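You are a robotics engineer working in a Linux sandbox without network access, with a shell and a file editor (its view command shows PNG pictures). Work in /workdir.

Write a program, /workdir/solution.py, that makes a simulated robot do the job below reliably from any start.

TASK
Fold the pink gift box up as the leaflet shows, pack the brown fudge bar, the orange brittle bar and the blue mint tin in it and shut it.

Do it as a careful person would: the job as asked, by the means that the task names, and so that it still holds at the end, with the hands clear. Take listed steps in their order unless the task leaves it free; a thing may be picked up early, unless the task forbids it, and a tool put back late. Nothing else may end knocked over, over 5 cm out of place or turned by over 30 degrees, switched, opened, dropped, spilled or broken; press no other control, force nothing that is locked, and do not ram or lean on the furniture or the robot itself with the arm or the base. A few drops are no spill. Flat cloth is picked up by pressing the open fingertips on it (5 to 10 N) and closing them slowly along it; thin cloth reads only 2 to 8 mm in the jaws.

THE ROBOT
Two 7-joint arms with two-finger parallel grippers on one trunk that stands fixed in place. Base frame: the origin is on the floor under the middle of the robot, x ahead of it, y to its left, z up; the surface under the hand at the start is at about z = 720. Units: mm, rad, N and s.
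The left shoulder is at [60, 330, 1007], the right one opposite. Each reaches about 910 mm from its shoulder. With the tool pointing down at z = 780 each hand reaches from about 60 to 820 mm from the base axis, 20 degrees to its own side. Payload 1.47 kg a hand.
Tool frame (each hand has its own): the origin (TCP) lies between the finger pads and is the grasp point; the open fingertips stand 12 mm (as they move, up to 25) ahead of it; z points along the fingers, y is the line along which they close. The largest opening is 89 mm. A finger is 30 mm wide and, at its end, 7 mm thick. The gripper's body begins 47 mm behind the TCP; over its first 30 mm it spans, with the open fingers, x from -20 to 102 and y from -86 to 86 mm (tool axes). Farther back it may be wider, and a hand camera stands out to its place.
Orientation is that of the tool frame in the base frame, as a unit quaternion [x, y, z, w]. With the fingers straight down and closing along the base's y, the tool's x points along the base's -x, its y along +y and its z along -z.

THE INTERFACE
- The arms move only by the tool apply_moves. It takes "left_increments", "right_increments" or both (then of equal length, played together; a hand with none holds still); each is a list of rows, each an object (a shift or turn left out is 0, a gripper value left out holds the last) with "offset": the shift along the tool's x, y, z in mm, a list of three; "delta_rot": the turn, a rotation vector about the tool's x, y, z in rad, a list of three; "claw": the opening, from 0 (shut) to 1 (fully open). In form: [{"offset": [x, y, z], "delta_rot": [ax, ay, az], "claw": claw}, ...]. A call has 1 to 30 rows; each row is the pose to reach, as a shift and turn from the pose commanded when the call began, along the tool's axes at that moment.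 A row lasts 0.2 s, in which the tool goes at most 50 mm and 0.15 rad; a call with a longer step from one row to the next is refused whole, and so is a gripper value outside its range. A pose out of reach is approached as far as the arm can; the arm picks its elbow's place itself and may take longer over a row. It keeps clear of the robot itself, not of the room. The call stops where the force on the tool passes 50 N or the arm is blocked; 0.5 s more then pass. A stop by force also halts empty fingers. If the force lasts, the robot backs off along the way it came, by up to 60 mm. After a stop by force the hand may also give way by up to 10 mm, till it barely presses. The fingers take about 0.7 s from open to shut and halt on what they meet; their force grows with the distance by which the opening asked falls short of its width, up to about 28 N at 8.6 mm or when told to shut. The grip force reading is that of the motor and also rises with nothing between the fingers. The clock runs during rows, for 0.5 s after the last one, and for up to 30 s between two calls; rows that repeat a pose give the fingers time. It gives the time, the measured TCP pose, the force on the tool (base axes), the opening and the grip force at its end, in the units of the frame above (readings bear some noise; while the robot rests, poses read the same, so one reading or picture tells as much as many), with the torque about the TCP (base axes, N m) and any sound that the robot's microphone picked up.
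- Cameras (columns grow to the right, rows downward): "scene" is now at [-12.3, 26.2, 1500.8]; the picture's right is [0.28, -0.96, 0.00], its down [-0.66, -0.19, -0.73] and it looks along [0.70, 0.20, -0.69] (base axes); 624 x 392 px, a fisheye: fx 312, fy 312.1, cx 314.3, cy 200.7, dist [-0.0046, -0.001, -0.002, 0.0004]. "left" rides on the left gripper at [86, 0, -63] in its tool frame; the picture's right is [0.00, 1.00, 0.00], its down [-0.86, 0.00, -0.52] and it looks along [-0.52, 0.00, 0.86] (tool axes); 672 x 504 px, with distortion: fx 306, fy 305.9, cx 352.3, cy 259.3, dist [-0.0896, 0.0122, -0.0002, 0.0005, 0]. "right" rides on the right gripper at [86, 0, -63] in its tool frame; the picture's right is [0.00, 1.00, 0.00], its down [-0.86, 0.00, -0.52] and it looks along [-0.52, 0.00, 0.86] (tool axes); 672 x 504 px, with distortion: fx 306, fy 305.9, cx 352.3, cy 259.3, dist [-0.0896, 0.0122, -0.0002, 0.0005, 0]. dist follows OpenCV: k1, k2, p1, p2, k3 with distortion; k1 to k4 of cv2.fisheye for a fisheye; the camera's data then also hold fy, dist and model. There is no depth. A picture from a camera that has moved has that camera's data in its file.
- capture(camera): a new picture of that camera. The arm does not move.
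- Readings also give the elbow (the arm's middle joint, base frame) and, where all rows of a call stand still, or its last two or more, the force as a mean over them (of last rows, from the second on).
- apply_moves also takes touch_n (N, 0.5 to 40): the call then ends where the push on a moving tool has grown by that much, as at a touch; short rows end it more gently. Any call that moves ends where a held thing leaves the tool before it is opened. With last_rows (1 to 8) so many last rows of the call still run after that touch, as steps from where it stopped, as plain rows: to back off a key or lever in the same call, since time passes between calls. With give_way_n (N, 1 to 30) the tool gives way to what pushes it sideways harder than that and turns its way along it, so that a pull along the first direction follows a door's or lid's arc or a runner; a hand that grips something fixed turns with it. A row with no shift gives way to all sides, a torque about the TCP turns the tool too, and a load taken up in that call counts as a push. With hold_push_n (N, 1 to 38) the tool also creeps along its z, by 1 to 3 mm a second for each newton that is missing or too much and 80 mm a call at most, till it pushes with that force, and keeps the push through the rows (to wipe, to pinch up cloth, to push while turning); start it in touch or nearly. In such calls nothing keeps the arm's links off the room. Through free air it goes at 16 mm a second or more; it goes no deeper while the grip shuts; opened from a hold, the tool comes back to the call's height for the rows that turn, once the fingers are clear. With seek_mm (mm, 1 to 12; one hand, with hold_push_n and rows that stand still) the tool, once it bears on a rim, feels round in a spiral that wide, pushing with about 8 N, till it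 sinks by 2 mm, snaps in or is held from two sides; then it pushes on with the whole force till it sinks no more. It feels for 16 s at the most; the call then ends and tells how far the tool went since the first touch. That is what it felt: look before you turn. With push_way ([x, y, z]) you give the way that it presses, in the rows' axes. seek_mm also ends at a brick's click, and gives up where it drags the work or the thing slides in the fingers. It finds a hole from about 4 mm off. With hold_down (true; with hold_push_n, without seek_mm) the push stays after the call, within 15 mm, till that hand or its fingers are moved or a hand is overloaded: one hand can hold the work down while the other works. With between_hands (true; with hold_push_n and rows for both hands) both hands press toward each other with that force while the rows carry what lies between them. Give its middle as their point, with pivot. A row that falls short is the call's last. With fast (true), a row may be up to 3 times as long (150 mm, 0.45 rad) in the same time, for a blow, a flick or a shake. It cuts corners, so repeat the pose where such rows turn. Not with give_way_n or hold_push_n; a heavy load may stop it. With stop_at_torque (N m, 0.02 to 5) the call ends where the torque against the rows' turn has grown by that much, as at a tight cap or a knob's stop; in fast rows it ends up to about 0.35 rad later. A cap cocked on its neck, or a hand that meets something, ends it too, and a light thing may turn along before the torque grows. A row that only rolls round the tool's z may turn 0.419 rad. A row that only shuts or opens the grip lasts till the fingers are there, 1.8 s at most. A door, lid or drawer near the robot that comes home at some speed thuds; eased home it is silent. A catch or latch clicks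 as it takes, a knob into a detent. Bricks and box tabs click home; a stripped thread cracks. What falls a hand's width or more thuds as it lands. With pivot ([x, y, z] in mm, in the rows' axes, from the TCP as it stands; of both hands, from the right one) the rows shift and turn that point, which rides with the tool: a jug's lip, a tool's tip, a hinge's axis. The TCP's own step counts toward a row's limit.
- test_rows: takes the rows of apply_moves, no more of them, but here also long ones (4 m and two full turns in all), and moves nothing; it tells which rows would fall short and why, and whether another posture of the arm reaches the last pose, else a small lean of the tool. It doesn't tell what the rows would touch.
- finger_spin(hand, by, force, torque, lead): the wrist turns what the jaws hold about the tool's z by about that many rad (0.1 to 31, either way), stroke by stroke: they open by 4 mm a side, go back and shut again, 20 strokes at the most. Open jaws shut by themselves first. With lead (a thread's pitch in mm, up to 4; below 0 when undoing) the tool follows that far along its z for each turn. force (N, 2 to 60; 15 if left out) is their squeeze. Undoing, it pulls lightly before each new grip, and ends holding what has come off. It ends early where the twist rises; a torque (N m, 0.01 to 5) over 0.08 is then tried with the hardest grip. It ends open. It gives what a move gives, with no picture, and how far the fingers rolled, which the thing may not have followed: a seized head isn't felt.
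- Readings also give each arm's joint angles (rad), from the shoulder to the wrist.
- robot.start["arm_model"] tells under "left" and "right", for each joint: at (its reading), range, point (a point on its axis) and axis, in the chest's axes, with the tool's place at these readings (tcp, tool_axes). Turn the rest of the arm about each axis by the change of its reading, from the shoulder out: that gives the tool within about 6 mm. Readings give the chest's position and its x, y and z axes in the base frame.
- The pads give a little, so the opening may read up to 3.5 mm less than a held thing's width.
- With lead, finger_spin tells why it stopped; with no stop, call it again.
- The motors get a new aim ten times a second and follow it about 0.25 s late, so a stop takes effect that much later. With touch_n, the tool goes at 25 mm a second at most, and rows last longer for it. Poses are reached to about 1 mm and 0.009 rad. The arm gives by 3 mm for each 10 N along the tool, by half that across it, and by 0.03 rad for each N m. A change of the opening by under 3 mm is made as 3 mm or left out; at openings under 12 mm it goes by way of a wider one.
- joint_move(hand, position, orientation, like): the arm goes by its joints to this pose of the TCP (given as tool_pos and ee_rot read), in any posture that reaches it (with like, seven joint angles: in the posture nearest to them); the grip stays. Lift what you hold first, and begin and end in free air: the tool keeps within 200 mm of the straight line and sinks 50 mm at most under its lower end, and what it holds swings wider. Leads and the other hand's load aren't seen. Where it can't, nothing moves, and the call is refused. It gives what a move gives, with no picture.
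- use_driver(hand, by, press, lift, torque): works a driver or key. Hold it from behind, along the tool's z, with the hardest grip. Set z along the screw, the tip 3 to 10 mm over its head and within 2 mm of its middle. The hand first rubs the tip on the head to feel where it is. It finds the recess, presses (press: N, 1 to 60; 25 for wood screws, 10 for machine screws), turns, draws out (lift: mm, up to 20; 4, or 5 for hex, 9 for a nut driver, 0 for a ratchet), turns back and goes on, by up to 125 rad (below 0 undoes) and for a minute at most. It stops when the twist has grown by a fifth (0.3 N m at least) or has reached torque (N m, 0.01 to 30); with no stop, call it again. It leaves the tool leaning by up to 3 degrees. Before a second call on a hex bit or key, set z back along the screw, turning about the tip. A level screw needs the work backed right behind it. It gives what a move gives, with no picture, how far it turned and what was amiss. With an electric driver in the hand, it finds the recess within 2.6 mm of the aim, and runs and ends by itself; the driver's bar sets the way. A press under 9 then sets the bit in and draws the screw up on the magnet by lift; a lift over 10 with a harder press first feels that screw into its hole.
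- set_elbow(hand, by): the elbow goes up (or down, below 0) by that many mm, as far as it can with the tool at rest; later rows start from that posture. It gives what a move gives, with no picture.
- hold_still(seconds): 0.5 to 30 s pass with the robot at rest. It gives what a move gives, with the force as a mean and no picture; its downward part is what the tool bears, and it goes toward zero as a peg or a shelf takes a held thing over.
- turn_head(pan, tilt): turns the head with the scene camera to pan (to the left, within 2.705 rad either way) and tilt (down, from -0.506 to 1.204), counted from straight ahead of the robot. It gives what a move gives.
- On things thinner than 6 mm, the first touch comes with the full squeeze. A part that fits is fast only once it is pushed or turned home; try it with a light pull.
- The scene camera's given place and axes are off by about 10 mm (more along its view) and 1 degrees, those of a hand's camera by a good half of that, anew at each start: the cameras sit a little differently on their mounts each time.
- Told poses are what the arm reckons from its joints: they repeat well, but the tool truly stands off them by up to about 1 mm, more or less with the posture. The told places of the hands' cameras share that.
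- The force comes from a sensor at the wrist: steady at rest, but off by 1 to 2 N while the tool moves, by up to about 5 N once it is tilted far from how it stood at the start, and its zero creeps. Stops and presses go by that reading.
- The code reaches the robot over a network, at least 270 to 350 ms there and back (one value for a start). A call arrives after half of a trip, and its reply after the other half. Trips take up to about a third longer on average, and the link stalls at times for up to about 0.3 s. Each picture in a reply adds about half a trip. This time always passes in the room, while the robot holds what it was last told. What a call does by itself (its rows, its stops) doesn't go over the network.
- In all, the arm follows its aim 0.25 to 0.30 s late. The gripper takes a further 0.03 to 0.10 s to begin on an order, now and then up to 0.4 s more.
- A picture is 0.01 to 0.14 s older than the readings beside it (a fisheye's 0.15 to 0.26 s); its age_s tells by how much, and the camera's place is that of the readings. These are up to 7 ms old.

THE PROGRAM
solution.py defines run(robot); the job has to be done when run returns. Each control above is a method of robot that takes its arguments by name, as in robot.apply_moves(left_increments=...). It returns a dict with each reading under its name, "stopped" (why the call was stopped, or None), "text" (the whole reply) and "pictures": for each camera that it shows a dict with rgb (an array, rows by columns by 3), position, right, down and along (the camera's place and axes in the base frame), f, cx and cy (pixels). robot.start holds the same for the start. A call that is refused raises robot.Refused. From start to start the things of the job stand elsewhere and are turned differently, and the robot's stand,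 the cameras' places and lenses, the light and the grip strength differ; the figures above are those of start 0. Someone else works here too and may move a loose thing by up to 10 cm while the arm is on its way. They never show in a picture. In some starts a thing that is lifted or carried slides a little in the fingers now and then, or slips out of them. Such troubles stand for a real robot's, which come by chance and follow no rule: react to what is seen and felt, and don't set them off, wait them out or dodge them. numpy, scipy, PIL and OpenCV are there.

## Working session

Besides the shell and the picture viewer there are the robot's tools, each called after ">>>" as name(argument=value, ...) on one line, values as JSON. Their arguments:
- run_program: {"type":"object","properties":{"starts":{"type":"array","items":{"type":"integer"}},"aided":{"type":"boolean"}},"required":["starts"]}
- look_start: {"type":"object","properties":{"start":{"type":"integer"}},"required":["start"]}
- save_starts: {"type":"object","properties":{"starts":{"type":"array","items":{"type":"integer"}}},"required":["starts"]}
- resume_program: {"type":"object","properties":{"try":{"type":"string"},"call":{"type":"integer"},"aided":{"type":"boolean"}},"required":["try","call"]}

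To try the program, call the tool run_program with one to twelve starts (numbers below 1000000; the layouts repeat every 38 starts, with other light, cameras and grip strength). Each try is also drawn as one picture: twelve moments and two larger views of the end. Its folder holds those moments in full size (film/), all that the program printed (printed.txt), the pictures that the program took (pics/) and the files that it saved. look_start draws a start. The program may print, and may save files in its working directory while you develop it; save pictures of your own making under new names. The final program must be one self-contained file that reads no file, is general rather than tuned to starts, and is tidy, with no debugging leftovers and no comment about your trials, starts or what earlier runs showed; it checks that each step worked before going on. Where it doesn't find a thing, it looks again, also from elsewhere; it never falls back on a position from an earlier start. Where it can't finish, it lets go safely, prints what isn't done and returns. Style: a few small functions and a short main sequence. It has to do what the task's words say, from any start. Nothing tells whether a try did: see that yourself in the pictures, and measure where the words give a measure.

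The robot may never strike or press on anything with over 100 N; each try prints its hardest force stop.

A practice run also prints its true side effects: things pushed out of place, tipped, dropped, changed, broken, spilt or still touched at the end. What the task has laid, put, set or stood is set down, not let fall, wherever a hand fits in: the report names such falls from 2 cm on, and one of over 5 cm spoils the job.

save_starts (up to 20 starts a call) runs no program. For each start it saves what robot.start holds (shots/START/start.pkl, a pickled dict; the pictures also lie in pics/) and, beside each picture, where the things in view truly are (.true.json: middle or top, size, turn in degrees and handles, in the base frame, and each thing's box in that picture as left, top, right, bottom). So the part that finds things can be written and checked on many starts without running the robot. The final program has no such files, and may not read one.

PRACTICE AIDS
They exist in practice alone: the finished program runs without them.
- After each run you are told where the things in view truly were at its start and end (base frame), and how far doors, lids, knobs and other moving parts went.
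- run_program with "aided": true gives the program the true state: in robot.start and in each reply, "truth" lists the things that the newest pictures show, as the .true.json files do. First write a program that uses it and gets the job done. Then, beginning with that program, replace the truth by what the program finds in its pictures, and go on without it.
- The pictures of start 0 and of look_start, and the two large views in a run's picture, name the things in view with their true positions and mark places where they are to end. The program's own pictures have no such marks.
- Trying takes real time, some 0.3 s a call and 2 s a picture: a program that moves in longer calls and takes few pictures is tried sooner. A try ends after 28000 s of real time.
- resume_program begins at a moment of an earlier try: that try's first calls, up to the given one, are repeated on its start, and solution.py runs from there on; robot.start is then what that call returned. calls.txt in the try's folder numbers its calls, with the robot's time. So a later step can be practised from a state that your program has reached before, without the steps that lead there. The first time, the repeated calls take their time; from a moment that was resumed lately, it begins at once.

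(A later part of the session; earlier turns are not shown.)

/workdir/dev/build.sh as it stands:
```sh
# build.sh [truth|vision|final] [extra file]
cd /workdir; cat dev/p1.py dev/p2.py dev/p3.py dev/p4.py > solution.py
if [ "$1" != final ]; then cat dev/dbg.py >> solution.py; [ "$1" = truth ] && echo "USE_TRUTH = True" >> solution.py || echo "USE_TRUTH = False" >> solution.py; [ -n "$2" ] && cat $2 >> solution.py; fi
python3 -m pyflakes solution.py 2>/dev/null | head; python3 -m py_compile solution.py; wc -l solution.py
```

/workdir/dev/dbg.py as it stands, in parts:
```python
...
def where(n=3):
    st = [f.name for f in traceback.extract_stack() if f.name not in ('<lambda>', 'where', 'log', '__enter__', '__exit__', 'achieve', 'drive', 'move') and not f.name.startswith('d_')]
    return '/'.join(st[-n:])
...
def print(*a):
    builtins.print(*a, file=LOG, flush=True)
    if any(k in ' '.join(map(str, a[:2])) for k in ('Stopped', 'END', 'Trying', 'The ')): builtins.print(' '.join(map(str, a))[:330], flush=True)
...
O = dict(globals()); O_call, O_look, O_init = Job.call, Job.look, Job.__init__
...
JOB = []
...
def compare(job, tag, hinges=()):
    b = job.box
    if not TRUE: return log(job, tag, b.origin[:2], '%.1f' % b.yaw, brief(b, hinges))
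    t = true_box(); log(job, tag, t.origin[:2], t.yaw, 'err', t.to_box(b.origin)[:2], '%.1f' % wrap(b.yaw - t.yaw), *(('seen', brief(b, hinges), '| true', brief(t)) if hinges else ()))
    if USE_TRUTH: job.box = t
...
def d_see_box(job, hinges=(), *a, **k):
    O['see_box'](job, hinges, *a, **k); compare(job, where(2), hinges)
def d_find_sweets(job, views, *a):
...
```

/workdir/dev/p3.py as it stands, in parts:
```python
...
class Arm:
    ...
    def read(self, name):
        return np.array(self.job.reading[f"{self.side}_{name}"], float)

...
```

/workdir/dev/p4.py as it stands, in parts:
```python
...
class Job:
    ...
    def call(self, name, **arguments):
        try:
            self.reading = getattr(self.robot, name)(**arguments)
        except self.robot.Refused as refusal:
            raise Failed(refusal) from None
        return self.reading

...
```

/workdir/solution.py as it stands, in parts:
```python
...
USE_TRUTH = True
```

>>> run_program(starts=[0,2,9,11,18,21,25,30], aided=true)

```text
start 0: the program crashed; ended at 12 s after 6 calls; force stops 0; side effects: none; picture: runs/040_start0/film.png
truly, at the start (base frame, mm): pink gift box middle [578.0, -157.0, 721.0], turned 162.0 degrees; brown fudge bar middle [395.0, -17.0, 728.0], turned 39.0 degrees; pink gift box inside top [577.0, -159.0, 723.0], turned 162.0 degrees; orange brittle bar middle [352.0, -178.0, 728.0], turned -81.0 degrees; blue mint tin middle [807.0, -279.0, 728.0], turned 98.0 degrees; pink gift box right front ear middle [506.0, -52.0, 721.0], turned to -0.0 degrees (shut 90.0, open 0.0); pink gift box right lid wing middle [444.0, -271.0, 721.0], turned to 0.0 degrees (shut 90.0, open 0.0); pink gift box lid flap middle [510.0, -360.0, 721.0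], turned to 0.0 degrees (shut 90.0, open 0.0); pink gift box inner wall middle [616.0, -42.0, 721.0], turned to 0.0 degrees (shut 90.0, open 0.0); pink gift box right side middle [482.0, -125.0, 721.0], turned to -0.0 degrees (shut 90.0, open 0.0); pink gift box lid middle [531.0, -297.0, 721.0], turned to 0.0 degrees (shut 90.0, open 0.0); pink gift box wall top middle [609.0, -63.0, 721.0], turned to -0.0 degrees (shut 90.0, open 0.0); pink gift box front wall middle [602.0, -85.0, 721.0], turned to -0.0 degrees (shut 90.0, open 0.0); pink gift box right back ear middle [458.0, -197.0, 721.0], turned to 0.0 degrees (shut 90.0, open 0.0); pink gift box back wall middle [554.0, -230.0, 721.0], turned to 0.0 degrees (shut 90.0, open 0.0); pink gift box left lid wing middle [617.0, -328.0, 721.0], turned to 0.0 degrees (shut 90.0, open 0.0)
truly, at the end (base frame, mm): pink gift box middle [578.0, -157.0, 721.0], turned 162.0 degrees; brown fudge bar middle [395.0, -17.0, 728.0], turned 39.0 degrees; pink gift box inside top [577.0, -159.0, 723.0], turned 162.0 degrees; orange brittle bar middle [352.0, -178.0, 728.0], turned -81.0 degrees; blue mint tin middle [807.0, -279.0, 728.0], turned 98.0 degrees; pink gift box right lid wing middle [444.0, -271.0, 721.0], turned to 0.0 degrees (shut 90.0, open 0.0); pink gift box right back ear middle [458.0, -197.0, 721.0], turned to 0.0 degrees (shut 90.0, open 0.0); pink gift box lid middle [531.0, -297.0, 721.0], turned to 0.0 degrees (shut 90.0, open 0.0); pink gift box lid flap middle [510.0, -360.0, 721.0], turned to 0.0 degrees (shut 90.0, open 0.0); pink gift box back wall middle [554.0, -230.0, 721.0], turned to 0.0 degrees (shut 90.0, open 0.0); pink gift box right side middle [482.0, -125.0, 721.0], turned to -0.0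 degrees (shut 90.0, open 0.0); pink gift box left lid wing middle [617.0, -328.0, 721.0], turned to 0.0 degrees (shut 90.0, open 0.0); pink gift box right front ear middle [506.0, -52.0, 721.0], turned to -0.0 degrees (shut 90.0, open 0.0); pink gift box left back ear middle [650.0, -261.0, 721.0], turned to 0.0 degrees (shut 90.0, open 0.0); pink gift box front wall middle [602.0, -85.0, 721.0], turned to -0.0 degrees (shut 90.0, open 0.0); pink gift box left side middle [674.0, -189.0, 721.0], turned to -0.0 degrees (shut 90.0, open 0.0)
truly, parts that move: pink gift box right front ear turns from 90 (shut) to 0 (open) degrees: -0 at the start, -0 to -0 on the way, -0 at the end; pink gift box right lid wing turns from 90 (shut) to 0 (open) degrees: 0 at the start, 0 to 0 on the way, 0 at the end; pink gift box lid flap turns from 90 (shut) to 0 (open) degrees: 0 at the start, 0 to 0 on the way, 0 at the end; pink gift box inner wall turns from 90 (shut) to 0 (open) degrees: 0 at the start, 0 to 0 on the way, 0 at the end; pink gift box right side turns from 90 (shut) to 0 (open) degrees: -0 at the start, -0 to -0 on the way, -0 at the end; pink gift box lid turns from 90 (shut) to 0 (open) degrees: 0 at the start, 0 to 0 on the way, 0 at the end; pink gift box wall top turns from 90 (shut) to 0 (open) degrees: -0 at the start, -0 to -0 on the way, -0 at the end; pink gift box front wall turns from 90 (shut) to 0 (open) degrees: -0 at the start, -0 to -0 on the way, -0 at the end
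Traceback (most recent call last):
  File "solution.py", line 1394, in d_run
    O['run'](robot); job = JOB[0]
    ~~~~~~~~^^^^^^^
  File "solution.py", line 1297, in run
    STEPS[left[0]](job)
    ~~~~~~~~~~~~~~^^^^^
  File "solution.py", line 1033, in lay_ready
    views = find_blank(job)
  File "solution.py", line 1366, in d_find_blank
    try: views = O['find_blank'](job)
                 ~~~~~~~~~~~~~~~^^^^^
  File "solution.py", line 767, in find_blank
    for views in job.overviews():
                 ~~~~~~~~~~~~~^^
  File "solution.py", line 762, in overviews
    yield self.look()
          ~~~~~~~~~^^
  File "solution.py", line 1356, in d_look
    pickle.dump(dict(tag=where(4), t=job.reading['clock'], pics=pics, mounts=dict(job.mounts), box=(*job.box.origin[:2], job.box.yaw, job.box.angles), truth=dict(TRUE),
                                     ~~~~~~~~~~~^^^^^^^^^
KeyError: 'clock'

start 2: the program crashed; ended at 12 s after 6 calls; force stops 0; side effects: none; picture: runs/040_start2/film.png
truly, at the start (base frame, mm): pink gift box middle [508.0, -210.0, 721.0], turned -53.0 degrees; brown fudge bar middle [355.0, 10.0, 728.0], turned -108.0 degrees; pink gift box inside top [510.0, -209.0, 723.0], turned -53.0 degrees; orange brittle bar middle [309.0, -195.0, 728.0], turned 133.0 degrees; blue mint tin middle [717.0, -335.0, 728.0], turned 149.0 degrees; pink gift box left back ear middle [509.0, -84.0, 721.0], turned to 0.0 degrees (shut 90.0, open 0.0); pink gift box left lid wing middle [574.0, -48.0, 721.0], turned to 0.0 degrees (shut 90.0, open 0.0); pink gift box left side middle [448.0, -129.0, 721.0], turned to -0.0 degrees (shut 90.0, open 0.0); pink gift box lid middle [627.0, -122.0, 721.0], turned to 0.0 degrees (shut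 90.0, open 0.0); pink gift box back wall middle [570.0, -165.0, 721.0], turned to 0.0 degrees (shut 90.0, open 0.0); pink gift box lid flap middle [680.0, -83.0, 721.0], turned to 0.0 degrees (shut 90.0, open 0.0); pink gift box inner wall middle [411.0, -282.0, 721.0], turned to 0.0 degrees (shut 90.0, open 0.0); pink gift box left front ear middle [386.0, -175.0, 721.0], turned to -0.0 degrees (shut 90.0, open 0.0); pink gift box wall top middle [429.0, -269.0, 721.0], turned to -0.0 degrees (shut 90.0, open 0.0); pink gift box front wall middle [447.0, -255.0, 721.0], turned to -0.0 degrees (shut 90.0, open 0.0); pink gift box right front ear middle [506.0, -337.0, 721.0], turned to -0.0 degrees (shut 90.0, open 0.0)
truly, at the end (base frame, mm): pink gift box middle [508.0, -210.0, 721.0], turned -53.0 degrees; brown fudge bar middle [355.0, 10.0, 728.0], turned -108.0 degrees; pink gift box inside top [510.0, -209.0, 723.0], turned -53.0 degrees; orange brittle bar middle [309.0, -195.0, 728.0], turned 133.0 degrees; blue mint tin middle [717.0, -335.0, 728.0], turned 149.0 degrees; pink gift box inner wall middle [411.0, -282.0, 721.0], turned to 0.0 degrees (shut 90.0, open 0.0); pink gift box wall top middle [429.0, -269.0, 721.0], turned to -0.0 degrees (shut 90.0, open 0.0); pink gift box front wall middle [447.0, -255.0, 721.0], turned to -0.0 degrees (shut 90.0, open 0.0); pink gift box left front ear middle [386.0, -175.0, 721.0], turned to -0.0 degrees (shut 90.0, open 0.0); pink gift box right front ear middle [506.0, -337.0, 721.0], turned to -0.0 degrees (shut 90.0, open 0.0); pink gift box left side middle [448.0, -129.0, 721.0], turned to -0.0 degrees (shut 90.0, open 0.0); pink gift box right side middle [569.0, -291.0, 721.0], turned to -0.0 degrees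 (shut 90.0, open 0.0); pink gift box back wall middle [570.0, -165.0, 721.0], turned to 0.0 degrees (shut 90.0, open 0.0); pink gift box left back ear middle [509.0, -84.0, 721.0], turned to 0.0 degrees (shut 90.0, open 0.0); pink gift box right back ear middle [629.0, -246.0, 721.0], turned to 0.0 degrees (shut 90.0, open 0.0); pink gift box lid middle [627.0, -122.0, 721.0], turned to 0.0 degrees (shut 90.0, open 0.0)
truly, parts that move: pink gift box left back ear turns from 90 (shut) to 0 (open) degrees: 0 at the start, 0 to 0 on the way, 0 at the end; pink gift box left lid wing turns from 90 (shut) to 0 (open) degrees: 0 at the start, 0 to 0 on the way, 0 at the end; pink gift box left side turns from 90 (shut) to 0 (open) degrees: -0 at the start, -0 to -0 on the way, -0 at the end; pink gift box lid turns from 90 (shut) to 0 (open) degrees: 0 at the start, 0 to 0 on the way, 0 at the end; pink gift box back wall turns from 90 (shut) to 0 (open) degrees: 0 at the start, 0 to 0 on the way, 0 at the end; pink gift box lid flap turns from 90 (shut) to 0 (open) degrees: 0 at the start, 0 to 0 on the way, 0 at the end; pink gift box inner wall turns from 90 (shut) to 0 (open) degrees: 0 at the start, 0 to 0 on the way, 0 at the end; pink gift box left front ear turns from 90 (shut) to 0 (open) degrees: -0 at the start, -0 to -0 on the way, -0 at the end
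Traceback (most recent call last):
  File "solution.py", line 1394, in d_run
    O['run'](robot); job = JOB[0]
    ~~~~~~~~^^^^^^^
  File "solution.py", line 1297, in run
    STEPS[left[0]](job)
    ~~~~~~~~~~~~~~^^^^^
  File "solution.py", line 1033, in lay_ready
    views = find_blank(job)
  File "solution.py", line 1366, in d_find_blank
    try: views = O['find_blank'](job)
                 ~~~~~~~~~~~~~~~^^^^^
  File "solution.py", line 767, in find_blank
    for views in job.overviews():
                 ~~~~~~~~~~~~~^^
  File "solution.py", line 762, in overviews
    yield self.look()
          ~~~~~~~~~^^
  File "solution.py", line 1356, in d_look
    pickle.dump(dict(tag=where(4), t=job.reading['clock'], pics=pics, mounts=dict(job.mounts), box=(*job.box.origin[:2], job.box.yaw, job.box.angles), truth=dict(TRUE),
                                     ~~~~~~~~~~~^^^^^^^^^
KeyError: 'clock'

start 9: the program crashed; ended at 12 s after 6 calls; force stops 0; side effects: none; picture: runs/040_start9/film.png
truly, at the start (base frame, mm): pink gift box middle [500.0, 13.0, 721.0], turned -45.0 degrees; brown fudge bar middle [540.0, -174.0, 728.0], turned 5.0 degrees; pink gift box inside top [501.0, 15.0, 723.0], turned -45.0 degrees; orange brittle bar middle [380.0, -190.0, 728.0], turned -156.0 degrees; blue mint tin middle [710.0, -198.0, 728.0], turned 148.0 degrees; pink gift box back wall middle [555.0, 67.0, 721.0], turned to 0.0 degrees (shut 90.0, open 0.0); pink gift box lid middle [605.0, 117.0, 721.0], turned to 0.0 degrees (shut 90.0, open 0.0); pink gift box left lid wing middle [543.0, 183.0, 721.0], turned to 0.0 degrees (shut 90.0, open 0.0); pink gift box left back ear middle [483.0, 138.0, 721.0], turned to 0.0 degrees (shut 90.0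, open 0.0); pink gift box lid flap middle [653.0, 164.0, 721.0], turned to 0.0 degrees (shut 90.0, open 0.0); pink gift box left side middle [429.0, 86.0, 721.0], turned to -0.0 degrees (shut 90.0, open 0.0); pink gift box right lid wing middle [671.0, 54.0, 721.0], turned to 0.0 degrees (shut 90.0, open 0.0); pink gift box right back ear middle [625.0, -5.0, 721.0], turned to 0.0 degrees (shut 90.0, open 0.0); pink gift box right side middle [571.0, -59.0, 721.0], turned to -0.0 degrees (shut 90.0, open 0.0); pink gift box front wall middle [446.0, -40.0, 721.0], turned to -0.0 degrees (shut 90.0, open 0.0); pink gift box left front ear middle [374.0, 31.0, 721.0], turned to -0.0 degrees (shut 90.0, open 0.0)
truly, at the end (base frame, mm): pink gift box middle [500.0, 13.0, 721.0], turned -45.0 degrees; brown fudge bar middle [540.0, -174.0, 728.0], turned 5.0 degrees; pink gift box inside top [501.0, 15.0, 723.0], turned -45.0 degrees; orange brittle bar middle [380.0, -190.0, 728.0], turned -156.0 degrees; blue mint tin middle [710.0, -198.0, 728.0], turned 148.0 degrees; pink gift box left back ear middle [483.0, 138.0, 721.0], turned to 0.0 degrees (shut 90.0, open 0.0); pink gift box left lid wing middle [543.0, 183.0, 721.0], turned to 0.0 degrees (shut 90.0, open 0.0); pink gift box left side middle [429.0, 86.0, 721.0], turned to -0.0 degrees (shut 90.0, open 0.0); pink gift box right front ear middle [516.0, -113.0, 721.0], turned to -0.0 degrees (shut 90.0, open 0.0); pink gift box inner wall middle [414.0, -72.0, 721.0], turned to 0.0 degrees (shut 90.0, open 0.0); pink gift box wall top middle [430.0, -56.0, 721.0], turned to -0.0 degrees (shut 90.0, open 0.0); pink gift box front wall middle [446.0, -40.0, 721.0], turned to -0.0 degrees (shut 90.0, open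 0.0); pink gift box left front ear middle [374.0, 31.0, 721.0], turned to -0.0 degrees (shut 90.0, open 0.0); pink gift box back wall middle [555.0, 67.0, 721.0], turned to 0.0 degrees (shut 90.0, open 0.0); pink gift box lid middle [605.0, 117.0, 721.0], turned to 0.0 degrees (shut 90.0, open 0.0); pink gift box right side middle [571.0, -59.0, 721.0], turned to -0.0 degrees (shut 90.0, open 0.0)
truly, parts that move: pink gift box back wall turns from 90 (shut) to 0 (open) degrees: 0 at the start, 0 to 0 on the way, 0 at the end; pink gift box lid turns from 90 (shut) to 0 (open) degrees: 0 at the start, 0 to 0 on the way, 0 at the end; pink gift box left lid wing turns from 90 (shut) to 0 (open) degrees: 0 at the start, 0 to 0 on the way, 0 at the end; pink gift box left back ear turns from 90 (shut) to 0 (open) degrees: 0 at the start, 0 to 0 on the way, 0 at the end; pink gift box lid flap turns from 90 (shut) to 0 (open) degrees: 0 at the start, 0 to 0 on the way, 0 at the end; pink gift box left side turns from 90 (shut) to 0 (open) degrees: -0 at the start, -0 to -0 on the way, -0 at the end; pink gift box right lid wing turns from 90 (shut) to 0 (open) degrees: 0 at the start, 0 to 0 on the way, 0 at the end; pink gift box right back ear turns from 90 (shut) to 0 (open) degrees: 0 at the start, 0 to 0 on the way, 0 at the end
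Traceback (most recent call last):
  File "solution.py", line 1394, in d_run
    O['run'](robot); job = JOB[0]
    ~~~~~~~~^^^^^^^
  File "solution.py", line 1297, in run
    STEPS[left[0]](job)
    ~~~~~~~~~~~~~~^^^^^
  File "solution.py", line 1033, in lay_ready
    views = find_blank(job)
  File "solution.py", line 1366, in d_find_blank
    try: views = O['find_blank'](job)
                 ~~~~~~~~~~~~~~~^^^^^
  File "solution.py", line 767, in find_blank
    for views in job.overviews():
                 ~~~~~~~~~~~~~^^
  File "solution.py", line 762, in overviews
    yield self.look()
          ~~~~~~~~~^^
  File "solution.py", line 1356, in d_look
    pickle.dump(dict(tag=where(4), t=job.reading['clock'], pics=pics, mounts=dict(job.mounts), box=(*job.box.origin[:2], job.box.yaw, job.box.angles), truth=dict(TRUE),
                                     ~~~~~~~~~~~^^^^^^^^^
KeyError: 'clock'

start 11: the program crashed; ended at 18 s after 6 calls; force stops 0; side effects: none; picture: runs/040_start11/film.png
truly, at the start (base frame, mm): pink gift box middle [546.0, -45.0, 721.0], turned -70.0 degrees; brown fudge bar middle [334.0, 90.0, 728.0], turned -5.0 degrees; pink gift box inside top [548.0, -44.0, 723.0], turned -70.0 degrees; orange brittle bar middle [478.0, -265.0, 728.0], turned -134.0 degrees; blue mint tin middle [780.0, -295.0, 728.0], turned -140.0 degrees; pink gift box left lid wing middle [656.0, 92.0, 721.0], turned to 0.0 degrees (shut 90.0, open 0.0); pink gift box left back ear middle [583.0, 76.0, 721.0], turned to 0.0 degrees (shut 90.0, open 0.0); pink gift box left side middle [512.0, 51.0, 721.0], turned to -0.0 degrees (shut 90.0, open 0.0); pink gift box lid middle [685.0, 5.0, 721.0], turned to 0.0 degrees (shut 90.0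, open 0.0); pink gift box lid flap middle [747.0, 28.0, 721.0], turned to 0.0 degrees (shut 90.0, open 0.0); pink gift box back wall middle [618.0, -19.0, 721.0], turned to 0.0 degrees (shut 90.0, open 0.0); pink gift box left front ear middle [439.0, 24.0, 721.0], turned to -0.0 degrees (shut 90.0, open 0.0); pink gift box right lid wing middle [718.0, -79.0, 721.0], turned to 0.0 degrees (shut 90.0, open 0.0); pink gift box inner wall middle [432.0, -86.0, 721.0], turned to 0.0 degrees (shut 90.0, open 0.0); pink gift box right back ear middle [652.0, -114.0, 721.0], turned to 0.0 degrees (shut 90.0, open 0.0); pink gift box right front ear middle [508.0, -166.0, 721.0], turned to -0.0 degrees (shut 90.0, open 0.0)
truly, at the end (base frame, mm): pink gift box middle [546.0, -45.0, 721.0], turned -70.0 degrees; brown fudge bar middle [334.0, 90.0, 728.0], turned -5.0 degrees; pink gift box inside top [548.0, -44.0, 723.0], turned -70.0 degrees; orange brittle bar middle [478.0, -265.0, 728.0], turned -134.0 degrees; blue mint tin middle [780.0, -295.0, 728.0], turned -140.0 degrees; pink gift box right front ear middle [508.0, -166.0, 721.0], turned to -0.0 degrees (shut 90.0, open 0.0); pink gift box inner wall middle [432.0, -86.0, 721.0], turned to 0.0 degrees (shut 90.0, open 0.0); pink gift box wall top middle [453.0, -78.0, 721.0], turned to -0.0 degrees (shut 90.0, open 0.0); pink gift box front wall middle [475.0, -70.0, 721.0], turned to -0.0 degrees (shut 90.0, open 0.0); pink gift box right side middle [581.0, -140.0, 721.0], turned to -0.0 degrees (shut 90.0, open 0.0); pink gift box left side middle [512.0, 51.0, 721.0], turned to -0.0 degrees (shut 90.0, open 0.0); pink gift box left front ear middle [439.0, 24.0, 721.0], turned to -0.0 degrees (shut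 90.0, open 0.0); pink gift box left back ear middle [583.0, 76.0, 721.0], turned to 0.0 degrees (shut 90.0, open 0.0); pink gift box right back ear middle [652.0, -114.0, 721.0], turned to 0.0 degrees (shut 90.0, open 0.0)
truly, parts that move: pink gift box left lid wing turns from 90 (shut) to 0 (open) degrees: 0 at the start, 0 to 0 on the way, 0 at the end; pink gift box left back ear turns from 90 (shut) to 0 (open) degrees: 0 at the start, 0 to 0 on the way, 0 at the end; pink gift box left side turns from 90 (shut) to 0 (open) degrees: -0 at the start, -0 to -0 on the way, -0 at the end; pink gift box lid turns from 90 (shut) to 0 (open) degrees: 0 at the start, 0 to 0 on the way, 0 at the end; pink gift box lid flap turns from 90 (shut) to 0 (open) degrees: 0 at the start, 0 to 0 on the way, 0 at the end; pink gift box back wall turns from 90 (shut) to 0 (open) degrees: 0 at the start, 0 to 0 on the way, 0 at the end; pink gift box left front ear turns from 90 (shut) to 0 (open) degrees: -0 at the start, -0 to -0 on the way, -0 at the end; pink gift box right lid wing turns from 90 (shut) to 0 (open) degrees: 0 at the start, 0 to 0 on the way, 0 at the end
Traceback (most recent call last):
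  File "solution.py", line 1394, in d_run
    O['run'](robot); job = JOB[0]
    ~~~~~~~~^^^^^^^
  File "solution.py", line 1297, in run
    STEPS[left[0]](job)
    ~~~~~~~~~~~~~~^^^^^
  File "solution.py", line 1033, in lay_ready
    views = find_blank(job)
  File "solution.py", line 1366, in d_find_blank
    try: views = O['find_blank'](job)
                 ~~~~~~~~~~~~~~~^^^^^
  File "solution.py", line 767, in find_blank
    for views in job.overviews():
                 ~~~~~~~~~~~~~^^
  File "solution.py", line 762, in overviews
    yield self.look()
          ~~~~~~~~~^^
  File "solution.py", line 1356, in d_look
    pickle.dump(dict(tag=where(4), t=job.reading['clock'], pics=pics, mounts=dict(job.mounts), box=(*job.box.origin[:2], job.box.yaw, job.box.angles), truth=dict(TRUE),
                                     ~~~~~~~~~~~^^^^^^^^^
KeyError: 'clock'

start 18: the program crashed; ended at 12 s after 6 calls; force stops 0; side effects: none; picture: runs/040_start18/film.png
truly, at the start (base frame, mm): pink gift box middle [589.0, -183.0, 721.0], turned -63.0 degrees; brown fudge bar middle [343.0, -92.0, 728.0], turned -174.0 degrees; pink gift box inside top [590.0, -182.0, 723.0], turned -63.0 degrees; orange brittle bar middle [349.0, -293.0, 728.0], turned 157.0 degrees; blue mint tin middle [812.0, -408.0, 728.0], turned 35.0 degrees; pink gift box left side middle [543.0, -93.0, 721.0], turned to -0.0 degrees (shut 90.0, open 0.0); pink gift box left front ear middle [474.0, -129.0, 721.0], turned to -0.0 degrees (shut 90.0, open 0.0); pink gift box left back ear middle [610.0, -59.0, 721.0], turned to 0.0 degrees (shut 90.0, open 0.0); pink gift box left lid wing middle [680.0, -34.0, 721.0], turned to 0.0 degrees (shut 90.0, open 0.0); pink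 gift box right front ear middle [566.0, -308.0, 721.0], turned to -0.0 degrees (shut 90.0, open 0.0); pink gift box front wall middle [521.0, -218.0, 721.0], turned to -0.0 degrees (shut 90.0, open 0.0); pink gift box wall top middle [500.0, -228.0, 721.0], turned to -0.0 degrees (shut 90.0, open 0.0); pink gift box inner wall middle [480.0, -239.0, 721.0], turned to 0.0 degrees (shut 90.0, open 0.0); pink gift box back wall middle [657.0, -149.0, 721.0], turned to 0.0 degrees (shut 90.0, open 0.0); pink gift box lid middle [720.0, -116.0, 721.0], turned to 0.0 degrees (shut 90.0, open 0.0); pink gift box right side middle [635.0, -273.0, 721.0], turned to -0.0 degrees (shut 90.0, open 0.0)
truly, at the end (base frame, mm): pink gift box middle [589.0, -183.0, 721.0], turned -63.0 degrees; brown fudge bar middle [343.0, -92.0, 728.0], turned -174.0 degrees; pink gift box inside top [590.0, -182.0, 723.0], turned -63.0 degrees; orange brittle bar middle [349.0, -293.0, 728.0], turned 157.0 degrees; blue mint tin middle [812.0, -408.0, 728.0], turned 35.0 degrees; pink gift box inner wall middle [480.0, -239.0, 721.0], turned to 0.0 degrees (shut 90.0, open 0.0); pink gift box wall top middle [500.0, -228.0, 721.0], turned to -0.0 degrees (shut 90.0, open 0.0); pink gift box front wall middle [521.0, -218.0, 721.0], turned to -0.0 degrees (shut 90.0, open 0.0); pink gift box left front ear middle [474.0, -129.0, 721.0], turned to -0.0 degrees (shut 90.0, open 0.0); pink gift box right front ear middle [566.0, -308.0, 721.0], turned to -0.0 degrees (shut 90.0, open 0.0); pink gift box left side middle [543.0, -93.0, 721.0], turned to -0.0 degrees (shut 90.0, open 0.0); pink gift box right side middle [635.0, -273.0, 721.0], turned to -0.0 degrees (shut 90.0, open 0.0); pink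 gift box back wall middle [657.0, -149.0, 721.0], turned to 0.0 degrees (shut 90.0, open 0.0)
truly, parts that move: pink gift box left side turns from 90 (shut) to 0 (open) degrees: -0 at the start, -0 to -0 on the way, -0 at the end; pink gift box left front ear turns from 90 (shut) to 0 (open) degrees: -0 at the start, -0 to -0 on the way, -0 at the end; pink gift box left back ear turns from 90 (shut) to 0 (open) degrees: 0 at the start, 0 to 0 on the way, 0 at the end; pink gift box left lid wing turns from 90 (shut) to 0 (open) degrees: 0 at the start, 0 to 0 on the way, 0 at the end; pink gift box right front ear turns from 90 (shut) to 0 (open) degrees: -0 at the start, -0 to -0 on the way, -0 at the end; pink gift box front wall turns from 90 (shut) to 0 (open) degrees: -0 at the start, -0 to -0 on the way, -0 at the end; pink gift box wall top turns from 90 (shut) to 0 (open) degrees: -0 at the start, -0 to -0 on the way, -0 at the end; pink gift box inner wall turns from 90 (shut) to 0 (open) degrees: 0 at the start, 0 to 0 on the way, 0 at the end
Traceback (most recent call last):
  File "solution.py", line 1394, in d_run
    O['run'](robot); job = JOB[0]
    ~~~~~~~~^^^^^^^
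  File "solution.py", line 1297, in run
    STEPS[left[0]](job)
    ~~~~~~~~~~~~~~^^^^^
  File "solution.py", line 1033, in lay_ready
    views = find_blank(job)
  File "solution.py", line 1366, in d_find_blank
    try: views = O['find_blank'](job)
                 ~~~~~~~~~~~~~~~^^^^^
  File "solution.py", line 767, in find_blank
    for views in job.overviews():
                 ~~~~~~~~~~~~~^^
  File "solution.py", line 762, in overviews
    yield self.look()
          ~~~~~~~~~^^
  File "solution.py", line 1356, in d_look
    pickle.dump(dict(tag=where(4), t=job.reading['clock'], pics=pics, mounts=dict(job.mounts), box=(*job.box.origin[:2], job.box.yaw, job.box.angles), truth=dict(TRUE),
                                     ~~~~~~~~~~~^^^^^^^^^
KeyError: 'clock'

start 21: the program crashed; ended at 12 s after 6 calls; force stops 0; side effects: none; picture: runs/040_start21/film.png
truly, at the start (base frame, mm): pink gift box middle [594.0, -158.0, 722.0], turned -115.0 degrees; brown fudge bar middle [262.0, 70.0, 728.0], turned 83.0 degrees; pink gift box inside top [596.0, -159.0, 724.0], turned -115.0 degrees; orange brittle bar middle [290.0, -163.0, 728.0], turned 80.0 degrees; blue mint tin middle [630.0, -381.0, 728.0], turned 168.0 degrees; pink gift box right side middle [551.0, -250.0, 722.0], turned to 0.0 degrees (shut 90.0, open 0.0); pink gift box right front ear middle [481.0, -217.0, 722.0], turned to 0.1 degrees (shut 90.0, open 0.0); pink gift box right back ear middle [619.0, -282.0, 722.0], turned to -0.0 degrees (shut 90.0, open 0.0); pink gift box inner wall middle [484.0, -106.0, 722.0], turned to 0.0 degrees (shut 90.0, open 0.0); pink gift box left front ear middle [567.0, -34.0, 722.0], turned to -0.0 degrees (shut 90.0, open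 0.0); pink gift box wall top middle [504.0, -116.0, 722.0], turned to 0.0 degrees (shut 90.0, open 0.0); pink gift box right lid wing middle [690.0, -305.0, 722.0], turned to -0.0 degrees (shut 90.0, open 0.0); pink gift box front wall middle [525.0, -126.0, 722.0], turned to -0.0 degrees (shut 90.0, open 0.0); pink gift box back wall middle [663.0, -191.0, 722.0], turned to 0.1 degrees (shut 90.0, open 0.0); pink gift box left side middle [637.0, -67.0, 723.0], turned to -0.0 degrees (shut 90.0, open 0.0); pink gift box lid middle [727.0, -222.0, 723.0], turned to 0.0 degrees (shut 90.0, open 0.0)
truly, at the end (base frame, mm): pink gift box middle [594.0, -158.0, 722.0], turned -115.0 degrees; brown fudge bar middle [262.0, 70.0, 728.0], turned 83.0 degrees; pink gift box inside top [596.0, -159.0, 724.0], turned -115.0 degrees; orange brittle bar middle [290.0, -163.0, 728.0], turned 80.0 degrees; blue mint tin middle [630.0, -381.0, 728.0], turned 168.0 degrees; pink gift box right front ear middle [481.0, -217.0, 722.0], turned to 0.1 degrees (shut 90.0, open 0.0); pink gift box right side middle [551.0, -250.0, 722.0], turned to 0.0 degrees (shut 90.0, open 0.0); pink gift box inner wall middle [484.0, -106.0, 722.0], turned to 0.0 degrees (shut 90.0, open 0.0); pink gift box wall top middle [504.0, -116.0, 722.0], turned to 0.0 degrees (shut 90.0, open 0.0); pink gift box front wall middle [525.0, -126.0, 722.0], turned to -0.0 degrees (shut 90.0, open 0.0); pink gift box right back ear middle [619.0, -282.0, 722.0], turned to -0.0 degrees (shut 90.0, open 0.0); pink gift box back wall middle [663.0, -191.0, 722.0], turned to 0.1 degrees (shut 90.0, open 0.0); pink gift box left front ear middle [567.0, -34.0, 722.0], turned to -0.0 degrees (shut 90.0, open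 0.0); pink gift box right lid wing middle [690.0, -305.0, 722.0], turned to -0.0 degrees (shut 90.0, open 0.0)
truly, parts that move: pink gift box right side turns from 90 (shut) to 0 (open) degrees: 0 at the start, 0 to 0 on the way, 0 at the end; pink gift box right front ear turns from 90 (shut) to 0 (open) degrees: 0.1 at the start, 0.1 to 0.1 on the way, 0.1 at the end; pink gift box right back ear turns from 90 (shut) to 0 (open) degrees: -0 at the start, -0 to -0 on the way, -0 at the end; pink gift box inner wall turns from 90 (shut) to 0 (open) degrees: 0 at the start, 0 to 0 on the way, 0 at the end; pink gift box left front ear turns from 90 (shut) to 0 (open) degrees: -0 at the start, -0 to -0 on the way, -0 at the end; pink gift box wall top turns from 90 (shut) to 0 (open) degrees: 0 at the start, 0 to 0 on the way, 0 at the end; pink gift box right lid wing turns from 90 (shut) to 0 (open) degrees: -0 at the start, -0 to -0 on the way, -0 at the end; pink gift box front wall turns from 90 (shut) to 0 (open) degrees: -0 at the start, -0 to -0 on the way, -0 at the end
Traceback (most recent call last):
  File "solution.py", line 1394, in d_run
    O['run'](robot); job = JOB[0]
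    ~~~~~~~~^^^^^^^
  File "solution.py", line 1297, in run
    STEPS[left[0]](job)
    ~~~~~~~~~~~~~~^^^^^
  File "solution.py", line 1033, in lay_ready
    views = find_blank(job)
  File "solution.py", line 1366, in d_find_blank
    try: views = O['find_blank'](job)
                 ~~~~~~~~~~~~~~~^^^^^
  File "solution.py", line 767, in find_blank
    for views in job.overviews():
                 ~~~~~~~~~~~~~^^
  File "solution.py", line 762, in overviews
    yield self.look()
          ~~~~~~~~~^^
  File "solution.py", line 1356, in d_look
    pickle.dump(dict(tag=where(4), t=job.reading['clock'], pics=pics, mounts=dict(job.mounts), box=(*job.box.origin[:2], job.box.yaw, job.box.angles), truth=dict(TRUE),
                                     ~~~~~~~~~~~^^^^^^^^^
KeyError: 'clock'

start 25: the program crashed; ended at 17 s after 6 calls; force stops 0; side effects: none; picture: runs/040_start25/film.png
truly, at the start (base frame, mm): pink gift box middle [506.0, -73.0, 721.0], turned 39.0 degrees; brown fudge bar middle [315.0, -75.0, 728.0], turned -168.0 degrees; pink gift box inside top [505.0, -71.0, 723.0], turned 39.0 degrees; orange brittle bar middle [456.0, -262.0, 728.0], turned -98.0 degrees; blue mint tin middle [830.0, -199.0, 728.0], turned -49.0 degrees; pink gift box left front ear middle [476.0, -196.0, 721.0], turned to -0.0 degrees (shut 90.0, open 0.0); pink gift box lid middle [413.0, 42.0, 721.0], turned to 0.0 degrees (shut 90.0, open 0.0); pink gift box left side middle [427.0, -136.0, 721.0], turned to -0.0 degrees (shut 90.0, open 0.0); pink gift box lid flap middle [371.0, 93.0, 721.0], turned to 0.0 degrees (shut 90.0, open 0.0); pink gift box left lid wing middle [341.0, -14.0, 721.0], turned to 0.0 degrees (shut 90.0, open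 0.0); pink gift box back wall middle [458.0, -13.0, 721.0], turned to 0.0 degrees (shut 90.0, open 0.0); pink gift box inner wall middle [583.0, -167.0, 721.0], turned to 0.0 degrees (shut 90.0, open 0.0); pink gift box wall top middle [568.0, -150.0, 721.0], turned to -0.0 degrees (shut 90.0, open 0.0); pink gift box right lid wing middle [482.0, 101.0, 721.0], turned to 0.0 degrees (shut 90.0, open 0.0); pink gift box left back ear middle [380.0, -77.0, 721.0], turned to 0.0 degrees (shut 90.0, open 0.0); pink gift box front wall middle [554.0, -132.0, 721.0], turned to -0.0 degrees (shut 90.0, open 0.0)
truly, at the end (base frame, mm): pink gift box middle [506.0, -73.0, 721.0], turned 39.0 degrees; brown fudge bar middle [315.0, -75.0, 728.0], turned -168.0 degrees; pink gift box inside top [505.0, -71.0, 723.0], turned 39.0 degrees; orange brittle bar middle [456.0, -262.0, 728.0], turned -98.0 degrees; blue mint tin middle [830.0, -199.0, 728.0], turned -49.0 degrees; pink gift box left front ear middle [476.0, -196.0, 721.0], turned to -0.0 degrees (shut 90.0, open 0.0); pink gift box left side middle [427.0, -136.0, 721.0], turned to -0.0 degrees (shut 90.0, open 0.0); pink gift box lid flap middle [371.0, 93.0, 721.0], turned to 0.0 degrees (shut 90.0, open 0.0); pink gift box right lid wing middle [482.0, 101.0, 721.0], turned to 0.0 degrees (shut 90.0, open 0.0); pink gift box left back ear middle [380.0, -77.0, 721.0], turned to 0.0 degrees (shut 90.0, open 0.0); pink gift box front wall middle [554.0, -132.0, 721.0], turned to -0.0 degrees (shut 90.0, open 0.0); pink gift box wall top middle [568.0, -150.0, 721.0], turned to -0.0 degrees (shut 90.0, open 0.0); pink gift box inner wall middle [583.0, -167.0, 721.0], turned to 0.0 degrees (shut 90.0, open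 0.0); pink gift box lid middle [413.0, 42.0, 721.0], turned to 0.0 degrees (shut 90.0, open 0.0); pink gift box right back ear middle [537.0, 50.0, 721.0], turned to 0.0 degrees (shut 90.0, open 0.0); pink gift box left lid wing middle [341.0, -14.0, 721.0], turned to 0.0 degrees (shut 90.0, open 0.0)
truly, parts that move: pink gift box left front ear turns from 90 (shut) to 0 (open) degrees: -0 at the start, -0 to -0 on the way, -0 at the end; pink gift box lid turns from 90 (shut) to 0 (open) degrees: 0 at the start, 0 to 0 on the way, 0 at the end; pink gift box left side turns from 90 (shut) to 0 (open) degrees: -0 at the start, -0 to -0 on the way, -0 at the end; pink gift box lid flap turns from 90 (shut) to 0 (open) degrees: 0 at the start, 0 to 0 on the way, 0 at the end; pink gift box left lid wing turns from 90 (shut) to 0 (open) degrees: 0 at the start, 0 to 0 on the way, 0 at the end; pink gift box back wall turns from 90 (shut) to 0 (open) degrees: 0 at the start, 0 to 0 on the way, 0 at the end; pink gift box inner wall turns from 90 (shut) to 0 (open) degrees: 0 at the start, 0 to 0 on the way, 0 at the end; pink gift box wall top turns from 90 (shut) to 0 (open) degrees: -0 at the start, -0 to -0 on the way, -0 at the end
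Traceback (most recent call last):
  File "solution.py", line 1394, in d_run
    O['run'](robot); job = JOB[0]
    ~~~~~~~~^^^^^^^
  File "solution.py", line 1297, in run
    STEPS[left[0]](job)
    ~~~~~~~~~~~~~~^^^^^
  File "solution.py", line 1033, in lay_ready
    views = find_blank(job)
  File "solution.py", line 1366, in d_find_blank
    try: views = O['find_blank'](job)
                 ~~~~~~~~~~~~~~~^^^^^
  File "solution.py", line 767, in find_blank
    for views in job.overviews():
                 ~~~~~~~~~~~~~^^
  File "solution.py", line 762, in overviews
    yield self.look()
          ~~~~~~~~~^^
  File "solution.py", line 1356, in d_look
    pickle.dump(dict(tag=where(4), t=job.reading['clock'], pics=pics, mounts=dict(job.mounts), box=(*job.box.origin[:2], job.box.yaw, job.box.angles), truth=dict(TRUE),
                                     ~~~~~~~~~~~^^^^^^^^^
KeyError: 'clock'

start 30: the program crashed; ended at 12 s after 6 calls; force stops 0; side effects: none; picture: runs/040_start30/film.png
truly, at the start (base frame, mm): pink gift box middle [518.0, -189.0, 721.0], turned 93.0 degrees; brown fudge bar middle [374.0, -1.0, 728.0], turned 174.0 degrees; pink gift box inside top [516.0, -189.0, 723.0], turned 93.0 degrees; orange brittle bar middle [376.0, 84.0, 728.0], turned -26.0 degrees; blue mint tin middle [848.0, -133.0, 728.0], turned -86.0 degrees; pink gift box left back ear middle [448.0, -294.0, 721.0], turned to 0.0 degrees (shut 90.0, open 0.0); pink gift box left lid wing middle [374.0, -289.0, 721.0], turned to 0.0 degrees (shut 90.0, open 0.0); pink gift box left side middle [524.0, -290.0, 721.0], turned to -0.0 degrees (shut 90.0, open 0.0); pink gift box back wall middle [442.0, -194.0, 721.0], turned to 0.0 degrees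 (shut 90.0, open 0.0); pink gift box lid middle [371.0, -198.0, 721.0], turned to 0.0 degrees (shut 90.0, open 0.0); pink gift box lid flap middle [304.0, -202.0, 721.0], turned to 0.0 degrees (shut 90.0, open 0.0); pink gift box left front ear middle [601.0, -286.0, 721.0], turned to -0.0 degrees (shut 90.0, open 0.0); pink gift box right back ear middle [437.0, -93.0, 721.0], turned to 0.0 degrees (shut 90.0, open 0.0); pink gift box right side middle [512.0, -88.0, 721.0], turned to -0.0 degrees (shut 90.0, open 0.0); pink gift box right lid wing middle [363.0, -107.0, 721.0], turned to 0.0 degrees (shut 90.0, open 0.0); pink gift box front wall middle [594.0, -185.0, 721.0], turned to -0.0 degrees (shut 90.0, open 0.0)
truly, at the end (base frame, mm): pink gift box middle [518.0, -189.0, 721.0], turned 93.0 degrees; brown fudge bar middle [374.0, -1.0, 728.0], turned 174.0 degrees; pink gift box inside top [516.0, -189.0, 723.0], turned 93.0 degrees; orange brittle bar middle [376.0, 84.0, 728.0], turned -26.0 degrees; blue mint tin middle [848.0, -133.0, 728.0], turned -86.0 degrees; pink gift box left lid wing middle [374.0, -289.0, 721.0], turned to 0.0 degrees (shut 90.0, open 0.0); pink gift box left back ear middle [448.0, -294.0, 721.0], turned to 0.0 degrees (shut 90.0, open 0.0); pink gift box lid middle [371.0, -198.0, 721.0], turned to 0.0 degrees (shut 90.0, open 0.0); pink gift box back wall middle [442.0, -194.0, 721.0], turned to 0.0 degrees (shut 90.0, open 0.0); pink gift box lid flap middle [304.0, -202.0, 721.0], turned to 0.0 degrees (shut 90.0, open 0.0); pink gift box left side middle [524.0, -290.0, 721.0], turned to -0.0 degrees (shut 90.0, open 0.0); pink gift box right lid wing middle [363.0, -107.0, 721.0], turned to 0.0 degrees (shut 90.0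, open 0.0); pink gift box right back ear middle [437.0, -93.0, 721.0], turned to 0.0 degrees (shut 90.0, open 0.0); pink gift box left front ear middle [601.0, -286.0, 721.0], turned to -0.0 degrees (shut 90.0, open 0.0); pink gift box front wall middle [594.0, -185.0, 721.0], turned to -0.0 degrees (shut 90.0, open 0.0); pink gift box right side middle [512.0, -88.0, 721.0], turned to -0.0 degrees (shut 90.0, open 0.0)
truly, parts that move: pink gift box left back ear turns from 90 (shut) to 0 (open) degrees: 0 at the start, 0 to 0 on the way, 0 at the end; pink gift box left lid wing turns from 90 (shut) to 0 (open) degrees: 0 at the start, 0 to 0 on the way, 0 at the end; pink gift box left side turns from 90 (shut) to 0 (open) degrees: -0 at the start, -0 to -0 on the way, -0 at the end; pink gift box back wall turns from 90 (shut) to 0 (open) degrees: 0 at the start, 0 to 0 on the way, 0 at the end; pink gift box lid turns from 90 (shut) to 0 (open) degrees: 0 at the start, 0 to 0 on the way, 0 at the end; pink gift box lid flap turns from 90 (shut) to 0 (open) degrees: 0 at the start, 0 to 0 on the way, 0 at the end; pink gift box left front ear turns from 90 (shut) to 0 (open) degrees: -0 at the start, -0 to -0 on the way, -0 at the end; pink gift box right back ear turns from 90 (shut) to 0 (open) degrees: 0 at the start, 0 to 0 on the way, 0 at the end
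Traceback (most recent call last):
  File "solution.py", line 1394, in d_run
    O['run'](robot); job = JOB[0]
    ~~~~~~~~^^^^^^^
  File "solution.py", line 1297, in run
    STEPS[left[0]](job)
    ~~~~~~~~~~~~~~^^^^^
  File "solution.py", line 1033, in lay_ready
    views = find_blank(job)
  File "solution.py", line 1366, in d_find_blank
    try: views = O['find_blank'](job)
                 ~~~~~~~~~~~~~~~^^^^^
  File "solution.py", line 767, in find_blank
    for views in job.overviews():
                 ~~~~~~~~~~~~~^^
  File "solution.py", line 762, in overviews
    yield self.look()
          ~~~~~~~~~^^
  File "solution.py", line 1356, in d_look
    pickle.dump(dict(tag=where(4), t=job.reading['clock'], pics=pics, mounts=dict(job.mounts), box=(*job.box.origin[:2], job.box.yaw, job.box.angles), truth=dict(TRUE),
                                     ~~~~~~~~~~~^^^^^^^^^
KeyError: 'clock'
```

```bash
cd /workdir && rm -rf runs/040_* && python3 - <<'E'
s=open('dev/p4.py').read()
s=s.replace("self.reading = getattr(self.robot, name)(**arguments)","self.reading = {**self.reading, **getattr(self.robot, name)(**arguments)}")
open('dev/p4.py','w').write(s)
s=open('dev/dbg.py').read()
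s=s.replace("    O['see_box'](job, hinges, *a, **k); compare(job, where(2), hinges)","""    try: O['see_box'](job, hinges, *a, **k)
    except Exception as e:
        if not USE_TRUTH: raise
        print('VISION', repr(e))
    compare(job, where(2), hinges)""")
s=s.replace("    O['run'](robot); job = JOB[0]","""    try: O['run'](robot)
    except Exception: builtins.print(traceback.format_exc()[-700:])
    job = JOB[0]""")
open('dev/dbg.py','w').write(s)
E
echo "for k in list(STEPS)[2:]: del STEPS[k]" > /tmp/x.py; bash dev/build.sh truth /tmp/x.py
```

```text
1406 solution.py
```

>>> run_program(starts=[9], aided=true)

```text
start 9: the program ran to its end; ended at 287 s after 135 calls; force stops 0; side effects: none; picture: runs/041_start9/film.png
truly, at the start (base frame, mm): pink gift box middle [500.0, 13.0, 721.0], turned -45.0 degrees; brown fudge bar middle [540.0, -174.0, 728.0], turned 5.0 degrees; pink gift box inside top [501.0, 15.0, 723.0], turned -45.0 degrees; orange brittle bar middle [380.0, -190.0, 728.0], turned -156.0 degrees; blue mint tin middle [710.0, -198.0, 728.0], turned 148.0 degrees; pink gift box back wall middle [555.0, 67.0, 721.0], turned to 0.0 degrees (shut 90.0, open 0.0); pink gift box lid middle [605.0, 117.0, 721.0], turned to 0.0 degrees (shut 90.0, open 0.0); pink gift box left lid wing middle [543.0, 183.0, 721.0], turned to 0.0 degrees (shut 90.0, open 0.0); pink gift box left back ear middle [483.0, 138.0, 721.0], turned to 0.0 degrees (shut 90.0, open 0.0); pink gift box lid flap middle [653.0, 164.0, 721.0], turned to 0.0 degrees (shut 90.0, open 0.0); pink gift box left side middle [429.0, 86.0, 721.0], turned to -0.0 degrees (shut 90.0, open 0.0); pink gift box right lid wing middle [671.0, 54.0, 721.0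], turned to 0.0 degrees (shut 90.0, open 0.0); pink gift box right back ear middle [625.0, -5.0, 721.0], turned to 0.0 degrees (shut 90.0, open 0.0); pink gift box right side middle [571.0, -59.0, 721.0], turned to -0.0 degrees (shut 90.0, open 0.0); pink gift box front wall middle [446.0, -40.0, 721.0], turned to -0.0 degrees (shut 90.0, open 0.0); pink gift box left front ear middle [374.0, 31.0, 721.0], turned to -0.0 degrees (shut 90.0, open 0.0)
truly, at the end (base frame, mm): pink gift box middle [535.0, 19.0, 722.0], turned -1.0 degrees; brown fudge bar middle [539.0, -240.0, 728.0], turned 0.0 degrees; pink gift box inside top [535.0, 20.0, 723.0], turned -1.0 degrees; orange brittle bar middle [380.0, -190.0, 728.0], turned -156.0 degrees; blue mint tin middle [710.0, -198.0, 728.0], turned 148.0 degrees; pink gift box left lid wing middle [448.0, 171.0, 722.0], turned to 0.0 degrees (shut 90.0, open 0.0); pink gift box left back ear middle [443.0, 91.0, 742.0], turned to -40.9 degrees (shut 90.0, open 0.0); pink gift box lid flap middle [541.0, 233.0, 722.0], turned to 0.0 degrees (shut 90.0, open 0.0); pink gift box lid middle [539.0, 166.0, 722.0], turned to -0.0 degrees (shut 90.0, open 0.0); pink gift box left front ear middle [438.0, -50.0, 742.0], turned to -40.9 degrees (shut 90.0, open 0.0); pink gift box inner wall middle [532.0, -103.0, 722.0], turned to -0.0 degrees (shut 90.0, open 0.0); pink gift box back wall middle [537.0, 95.0, 722.0], turned to 0.0 degrees (shut 90.0, open 0.0); pink gift box left side middle [455.0, 21.0, 741.0], turned to 94.2 degrees (shut 90.0, open 0.0); pink gift box wall top middle [533.0, -80.0, 722.0], turned to -0.0 degrees (shut 90.0, open 0.0); pink gift box front wall middle [533.0, -58.0, 722.0], turned to 0.0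 degrees (shut 90.0, open 0.0); pink gift box right lid wing middle [630.0, 166.0, 722.0], turned to 0.1 degrees (shut 90.0, open 0.0)
truly, parts that move: pink gift box back wall turns from 90 (shut) to 0 (open) degrees: 0 at the start, 0 to 0 on the way, 0 at the end; pink gift box lid turns from 90 (shut) to 0 (open) degrees: 0 at the start, 0 to 0 on the way, -0 at the end; pink gift box left lid wing turns from 90 (shut) to 0 (open) degrees: 0 at the start, 0 to 0 on the way, 0 at the end; pink gift box left back ear turns from 90 (shut) to 0 (open) degrees: 0 at the start, -72.8 to 0.1 on the way, -40.9 at the end; pink gift box lid flap turns from 90 (shut) to 0 (open) degrees: 0 at the start, 0 to 0 on the way, 0 at the end; pink gift box left side turns from 90 (shut) to 0 (open) degrees: -0 at the start, -0 to 158.7 on the way, 94.2 at the end; pink gift box right lid wing turns from 90 (shut) to 0 (open) degrees: 0 at the start, 0 to 0.1 on the way, 0.1 at the end; pink gift box right back ear turns from 90 (shut) to 0 (open) degrees: 0 at the start, -76.7 to 0.1 on the way, -43.5 at the end
The box is folded, packed and shut.
 286 END ns=94 nfe=-41 nbe=-41 fs=95 ffe=-44 fbe=-44 [  -9 -259    0]-89 [ 151 -212    0]-65 [-179 -214    0]-89
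```

```bash
cd /workdir; ls -la runs/041_start9 | tail -8; cut -c1-200 runs/041_start9/log.txt; bash dev/build.sh truth
```

```text
drwxr-xr-x  2 agent agent    4096 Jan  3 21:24 film
-rw-r--r--  1 agent agent 1656952 Jan  1  1970 film.png
-rw-r--r--  1 agent agent    1283 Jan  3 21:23 log.txt
-rw-r--r--  1 agent agent 4877147 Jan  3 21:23 looks.pkl
drwxr-xr-x  2 agent agent    4096 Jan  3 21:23 pics
-rw-r--r--  1 agent agent     149 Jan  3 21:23 printed.txt
-rw-r--r--  1 agent agent   63847 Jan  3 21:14 solution.py
-rw-r--r--  1 agent agent   12021 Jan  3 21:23 trace.txt
  10 blank [500.  13.] -45.0 err [3.3 2.8] 0.0
  10 sweets f[2. 5.] b[1. 4.] m[5. 5.]
  18 see fudge bar right [ 540. -174.  720.] err [-3. -2.  0.] 1.0
  40 blank [500.  13.] -45.0 err [1.9 1. ] -0.0
  40 sweets f[1. 4.] b[0. 3.] m[2. 5.]
  40 spin right to [576.8 -18.8] 0
  65 blank [585. -18.] -3.0 err [-0.8  5.1] 0.2
  65 sweets f[3. 6.] b[2. 5.] m[7. 3.]
  65 drag left to [527.7  20.1] -3
  86 blank [549.   7.] -2.0 err [-1.1  5.1] 0.1
  86 sweets f[4. 7.] b[2. 5.] m[4. 5.]
  86 drag left to [528.5  20. ] -2
 107 blank [534.  17.] -2.0 err [-0.5  5.8] 0.7
 107 sweets f[4. 6.] b[2. 6.] m[4. 5.]
VISION: survey the blank moved
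 137 survey [534.  17.] -2.0 err [0. 0.] 0.0
     mounts [ 1.9  6.2  6.4  0.1 -0.5 -0.2] [ 2.1 -0.5  0.1  0.4 -0.7  0. ] [-1.9  2.8 -8.1  0.1  0.1 -0.2]
 148 crease/pinned [534.  17.] -2.0 err [-3.4 -1. ] 0.7
 208 fold_sides/stand_back [534.  18.] -1.0 err [-2.7  4. ] 0.1 seen fs=92 | true fs=95 ffe=-44 fbe=-44
 221 crease/pinned [534.  18.] -1.0 err [-0.3  3.8] 0.5
 280 fold_sides/stand_back [535.  19.] -1.0 err [-2.8  3.5] -0.2 seen ns=108 | true ns=94 nfe=-41 nbe=-41 fs=95 ffe=-44 fbe=-44
The box is folded, packed and shut.
 286 END ns=94 nfe=-41 nbe=-41 fs=95 ffe=-44 fbe=-44 [  -9 -259    0]-89 [ 151 -212    0]-65 [-179 -214    0]-89
1405 solution.py
```

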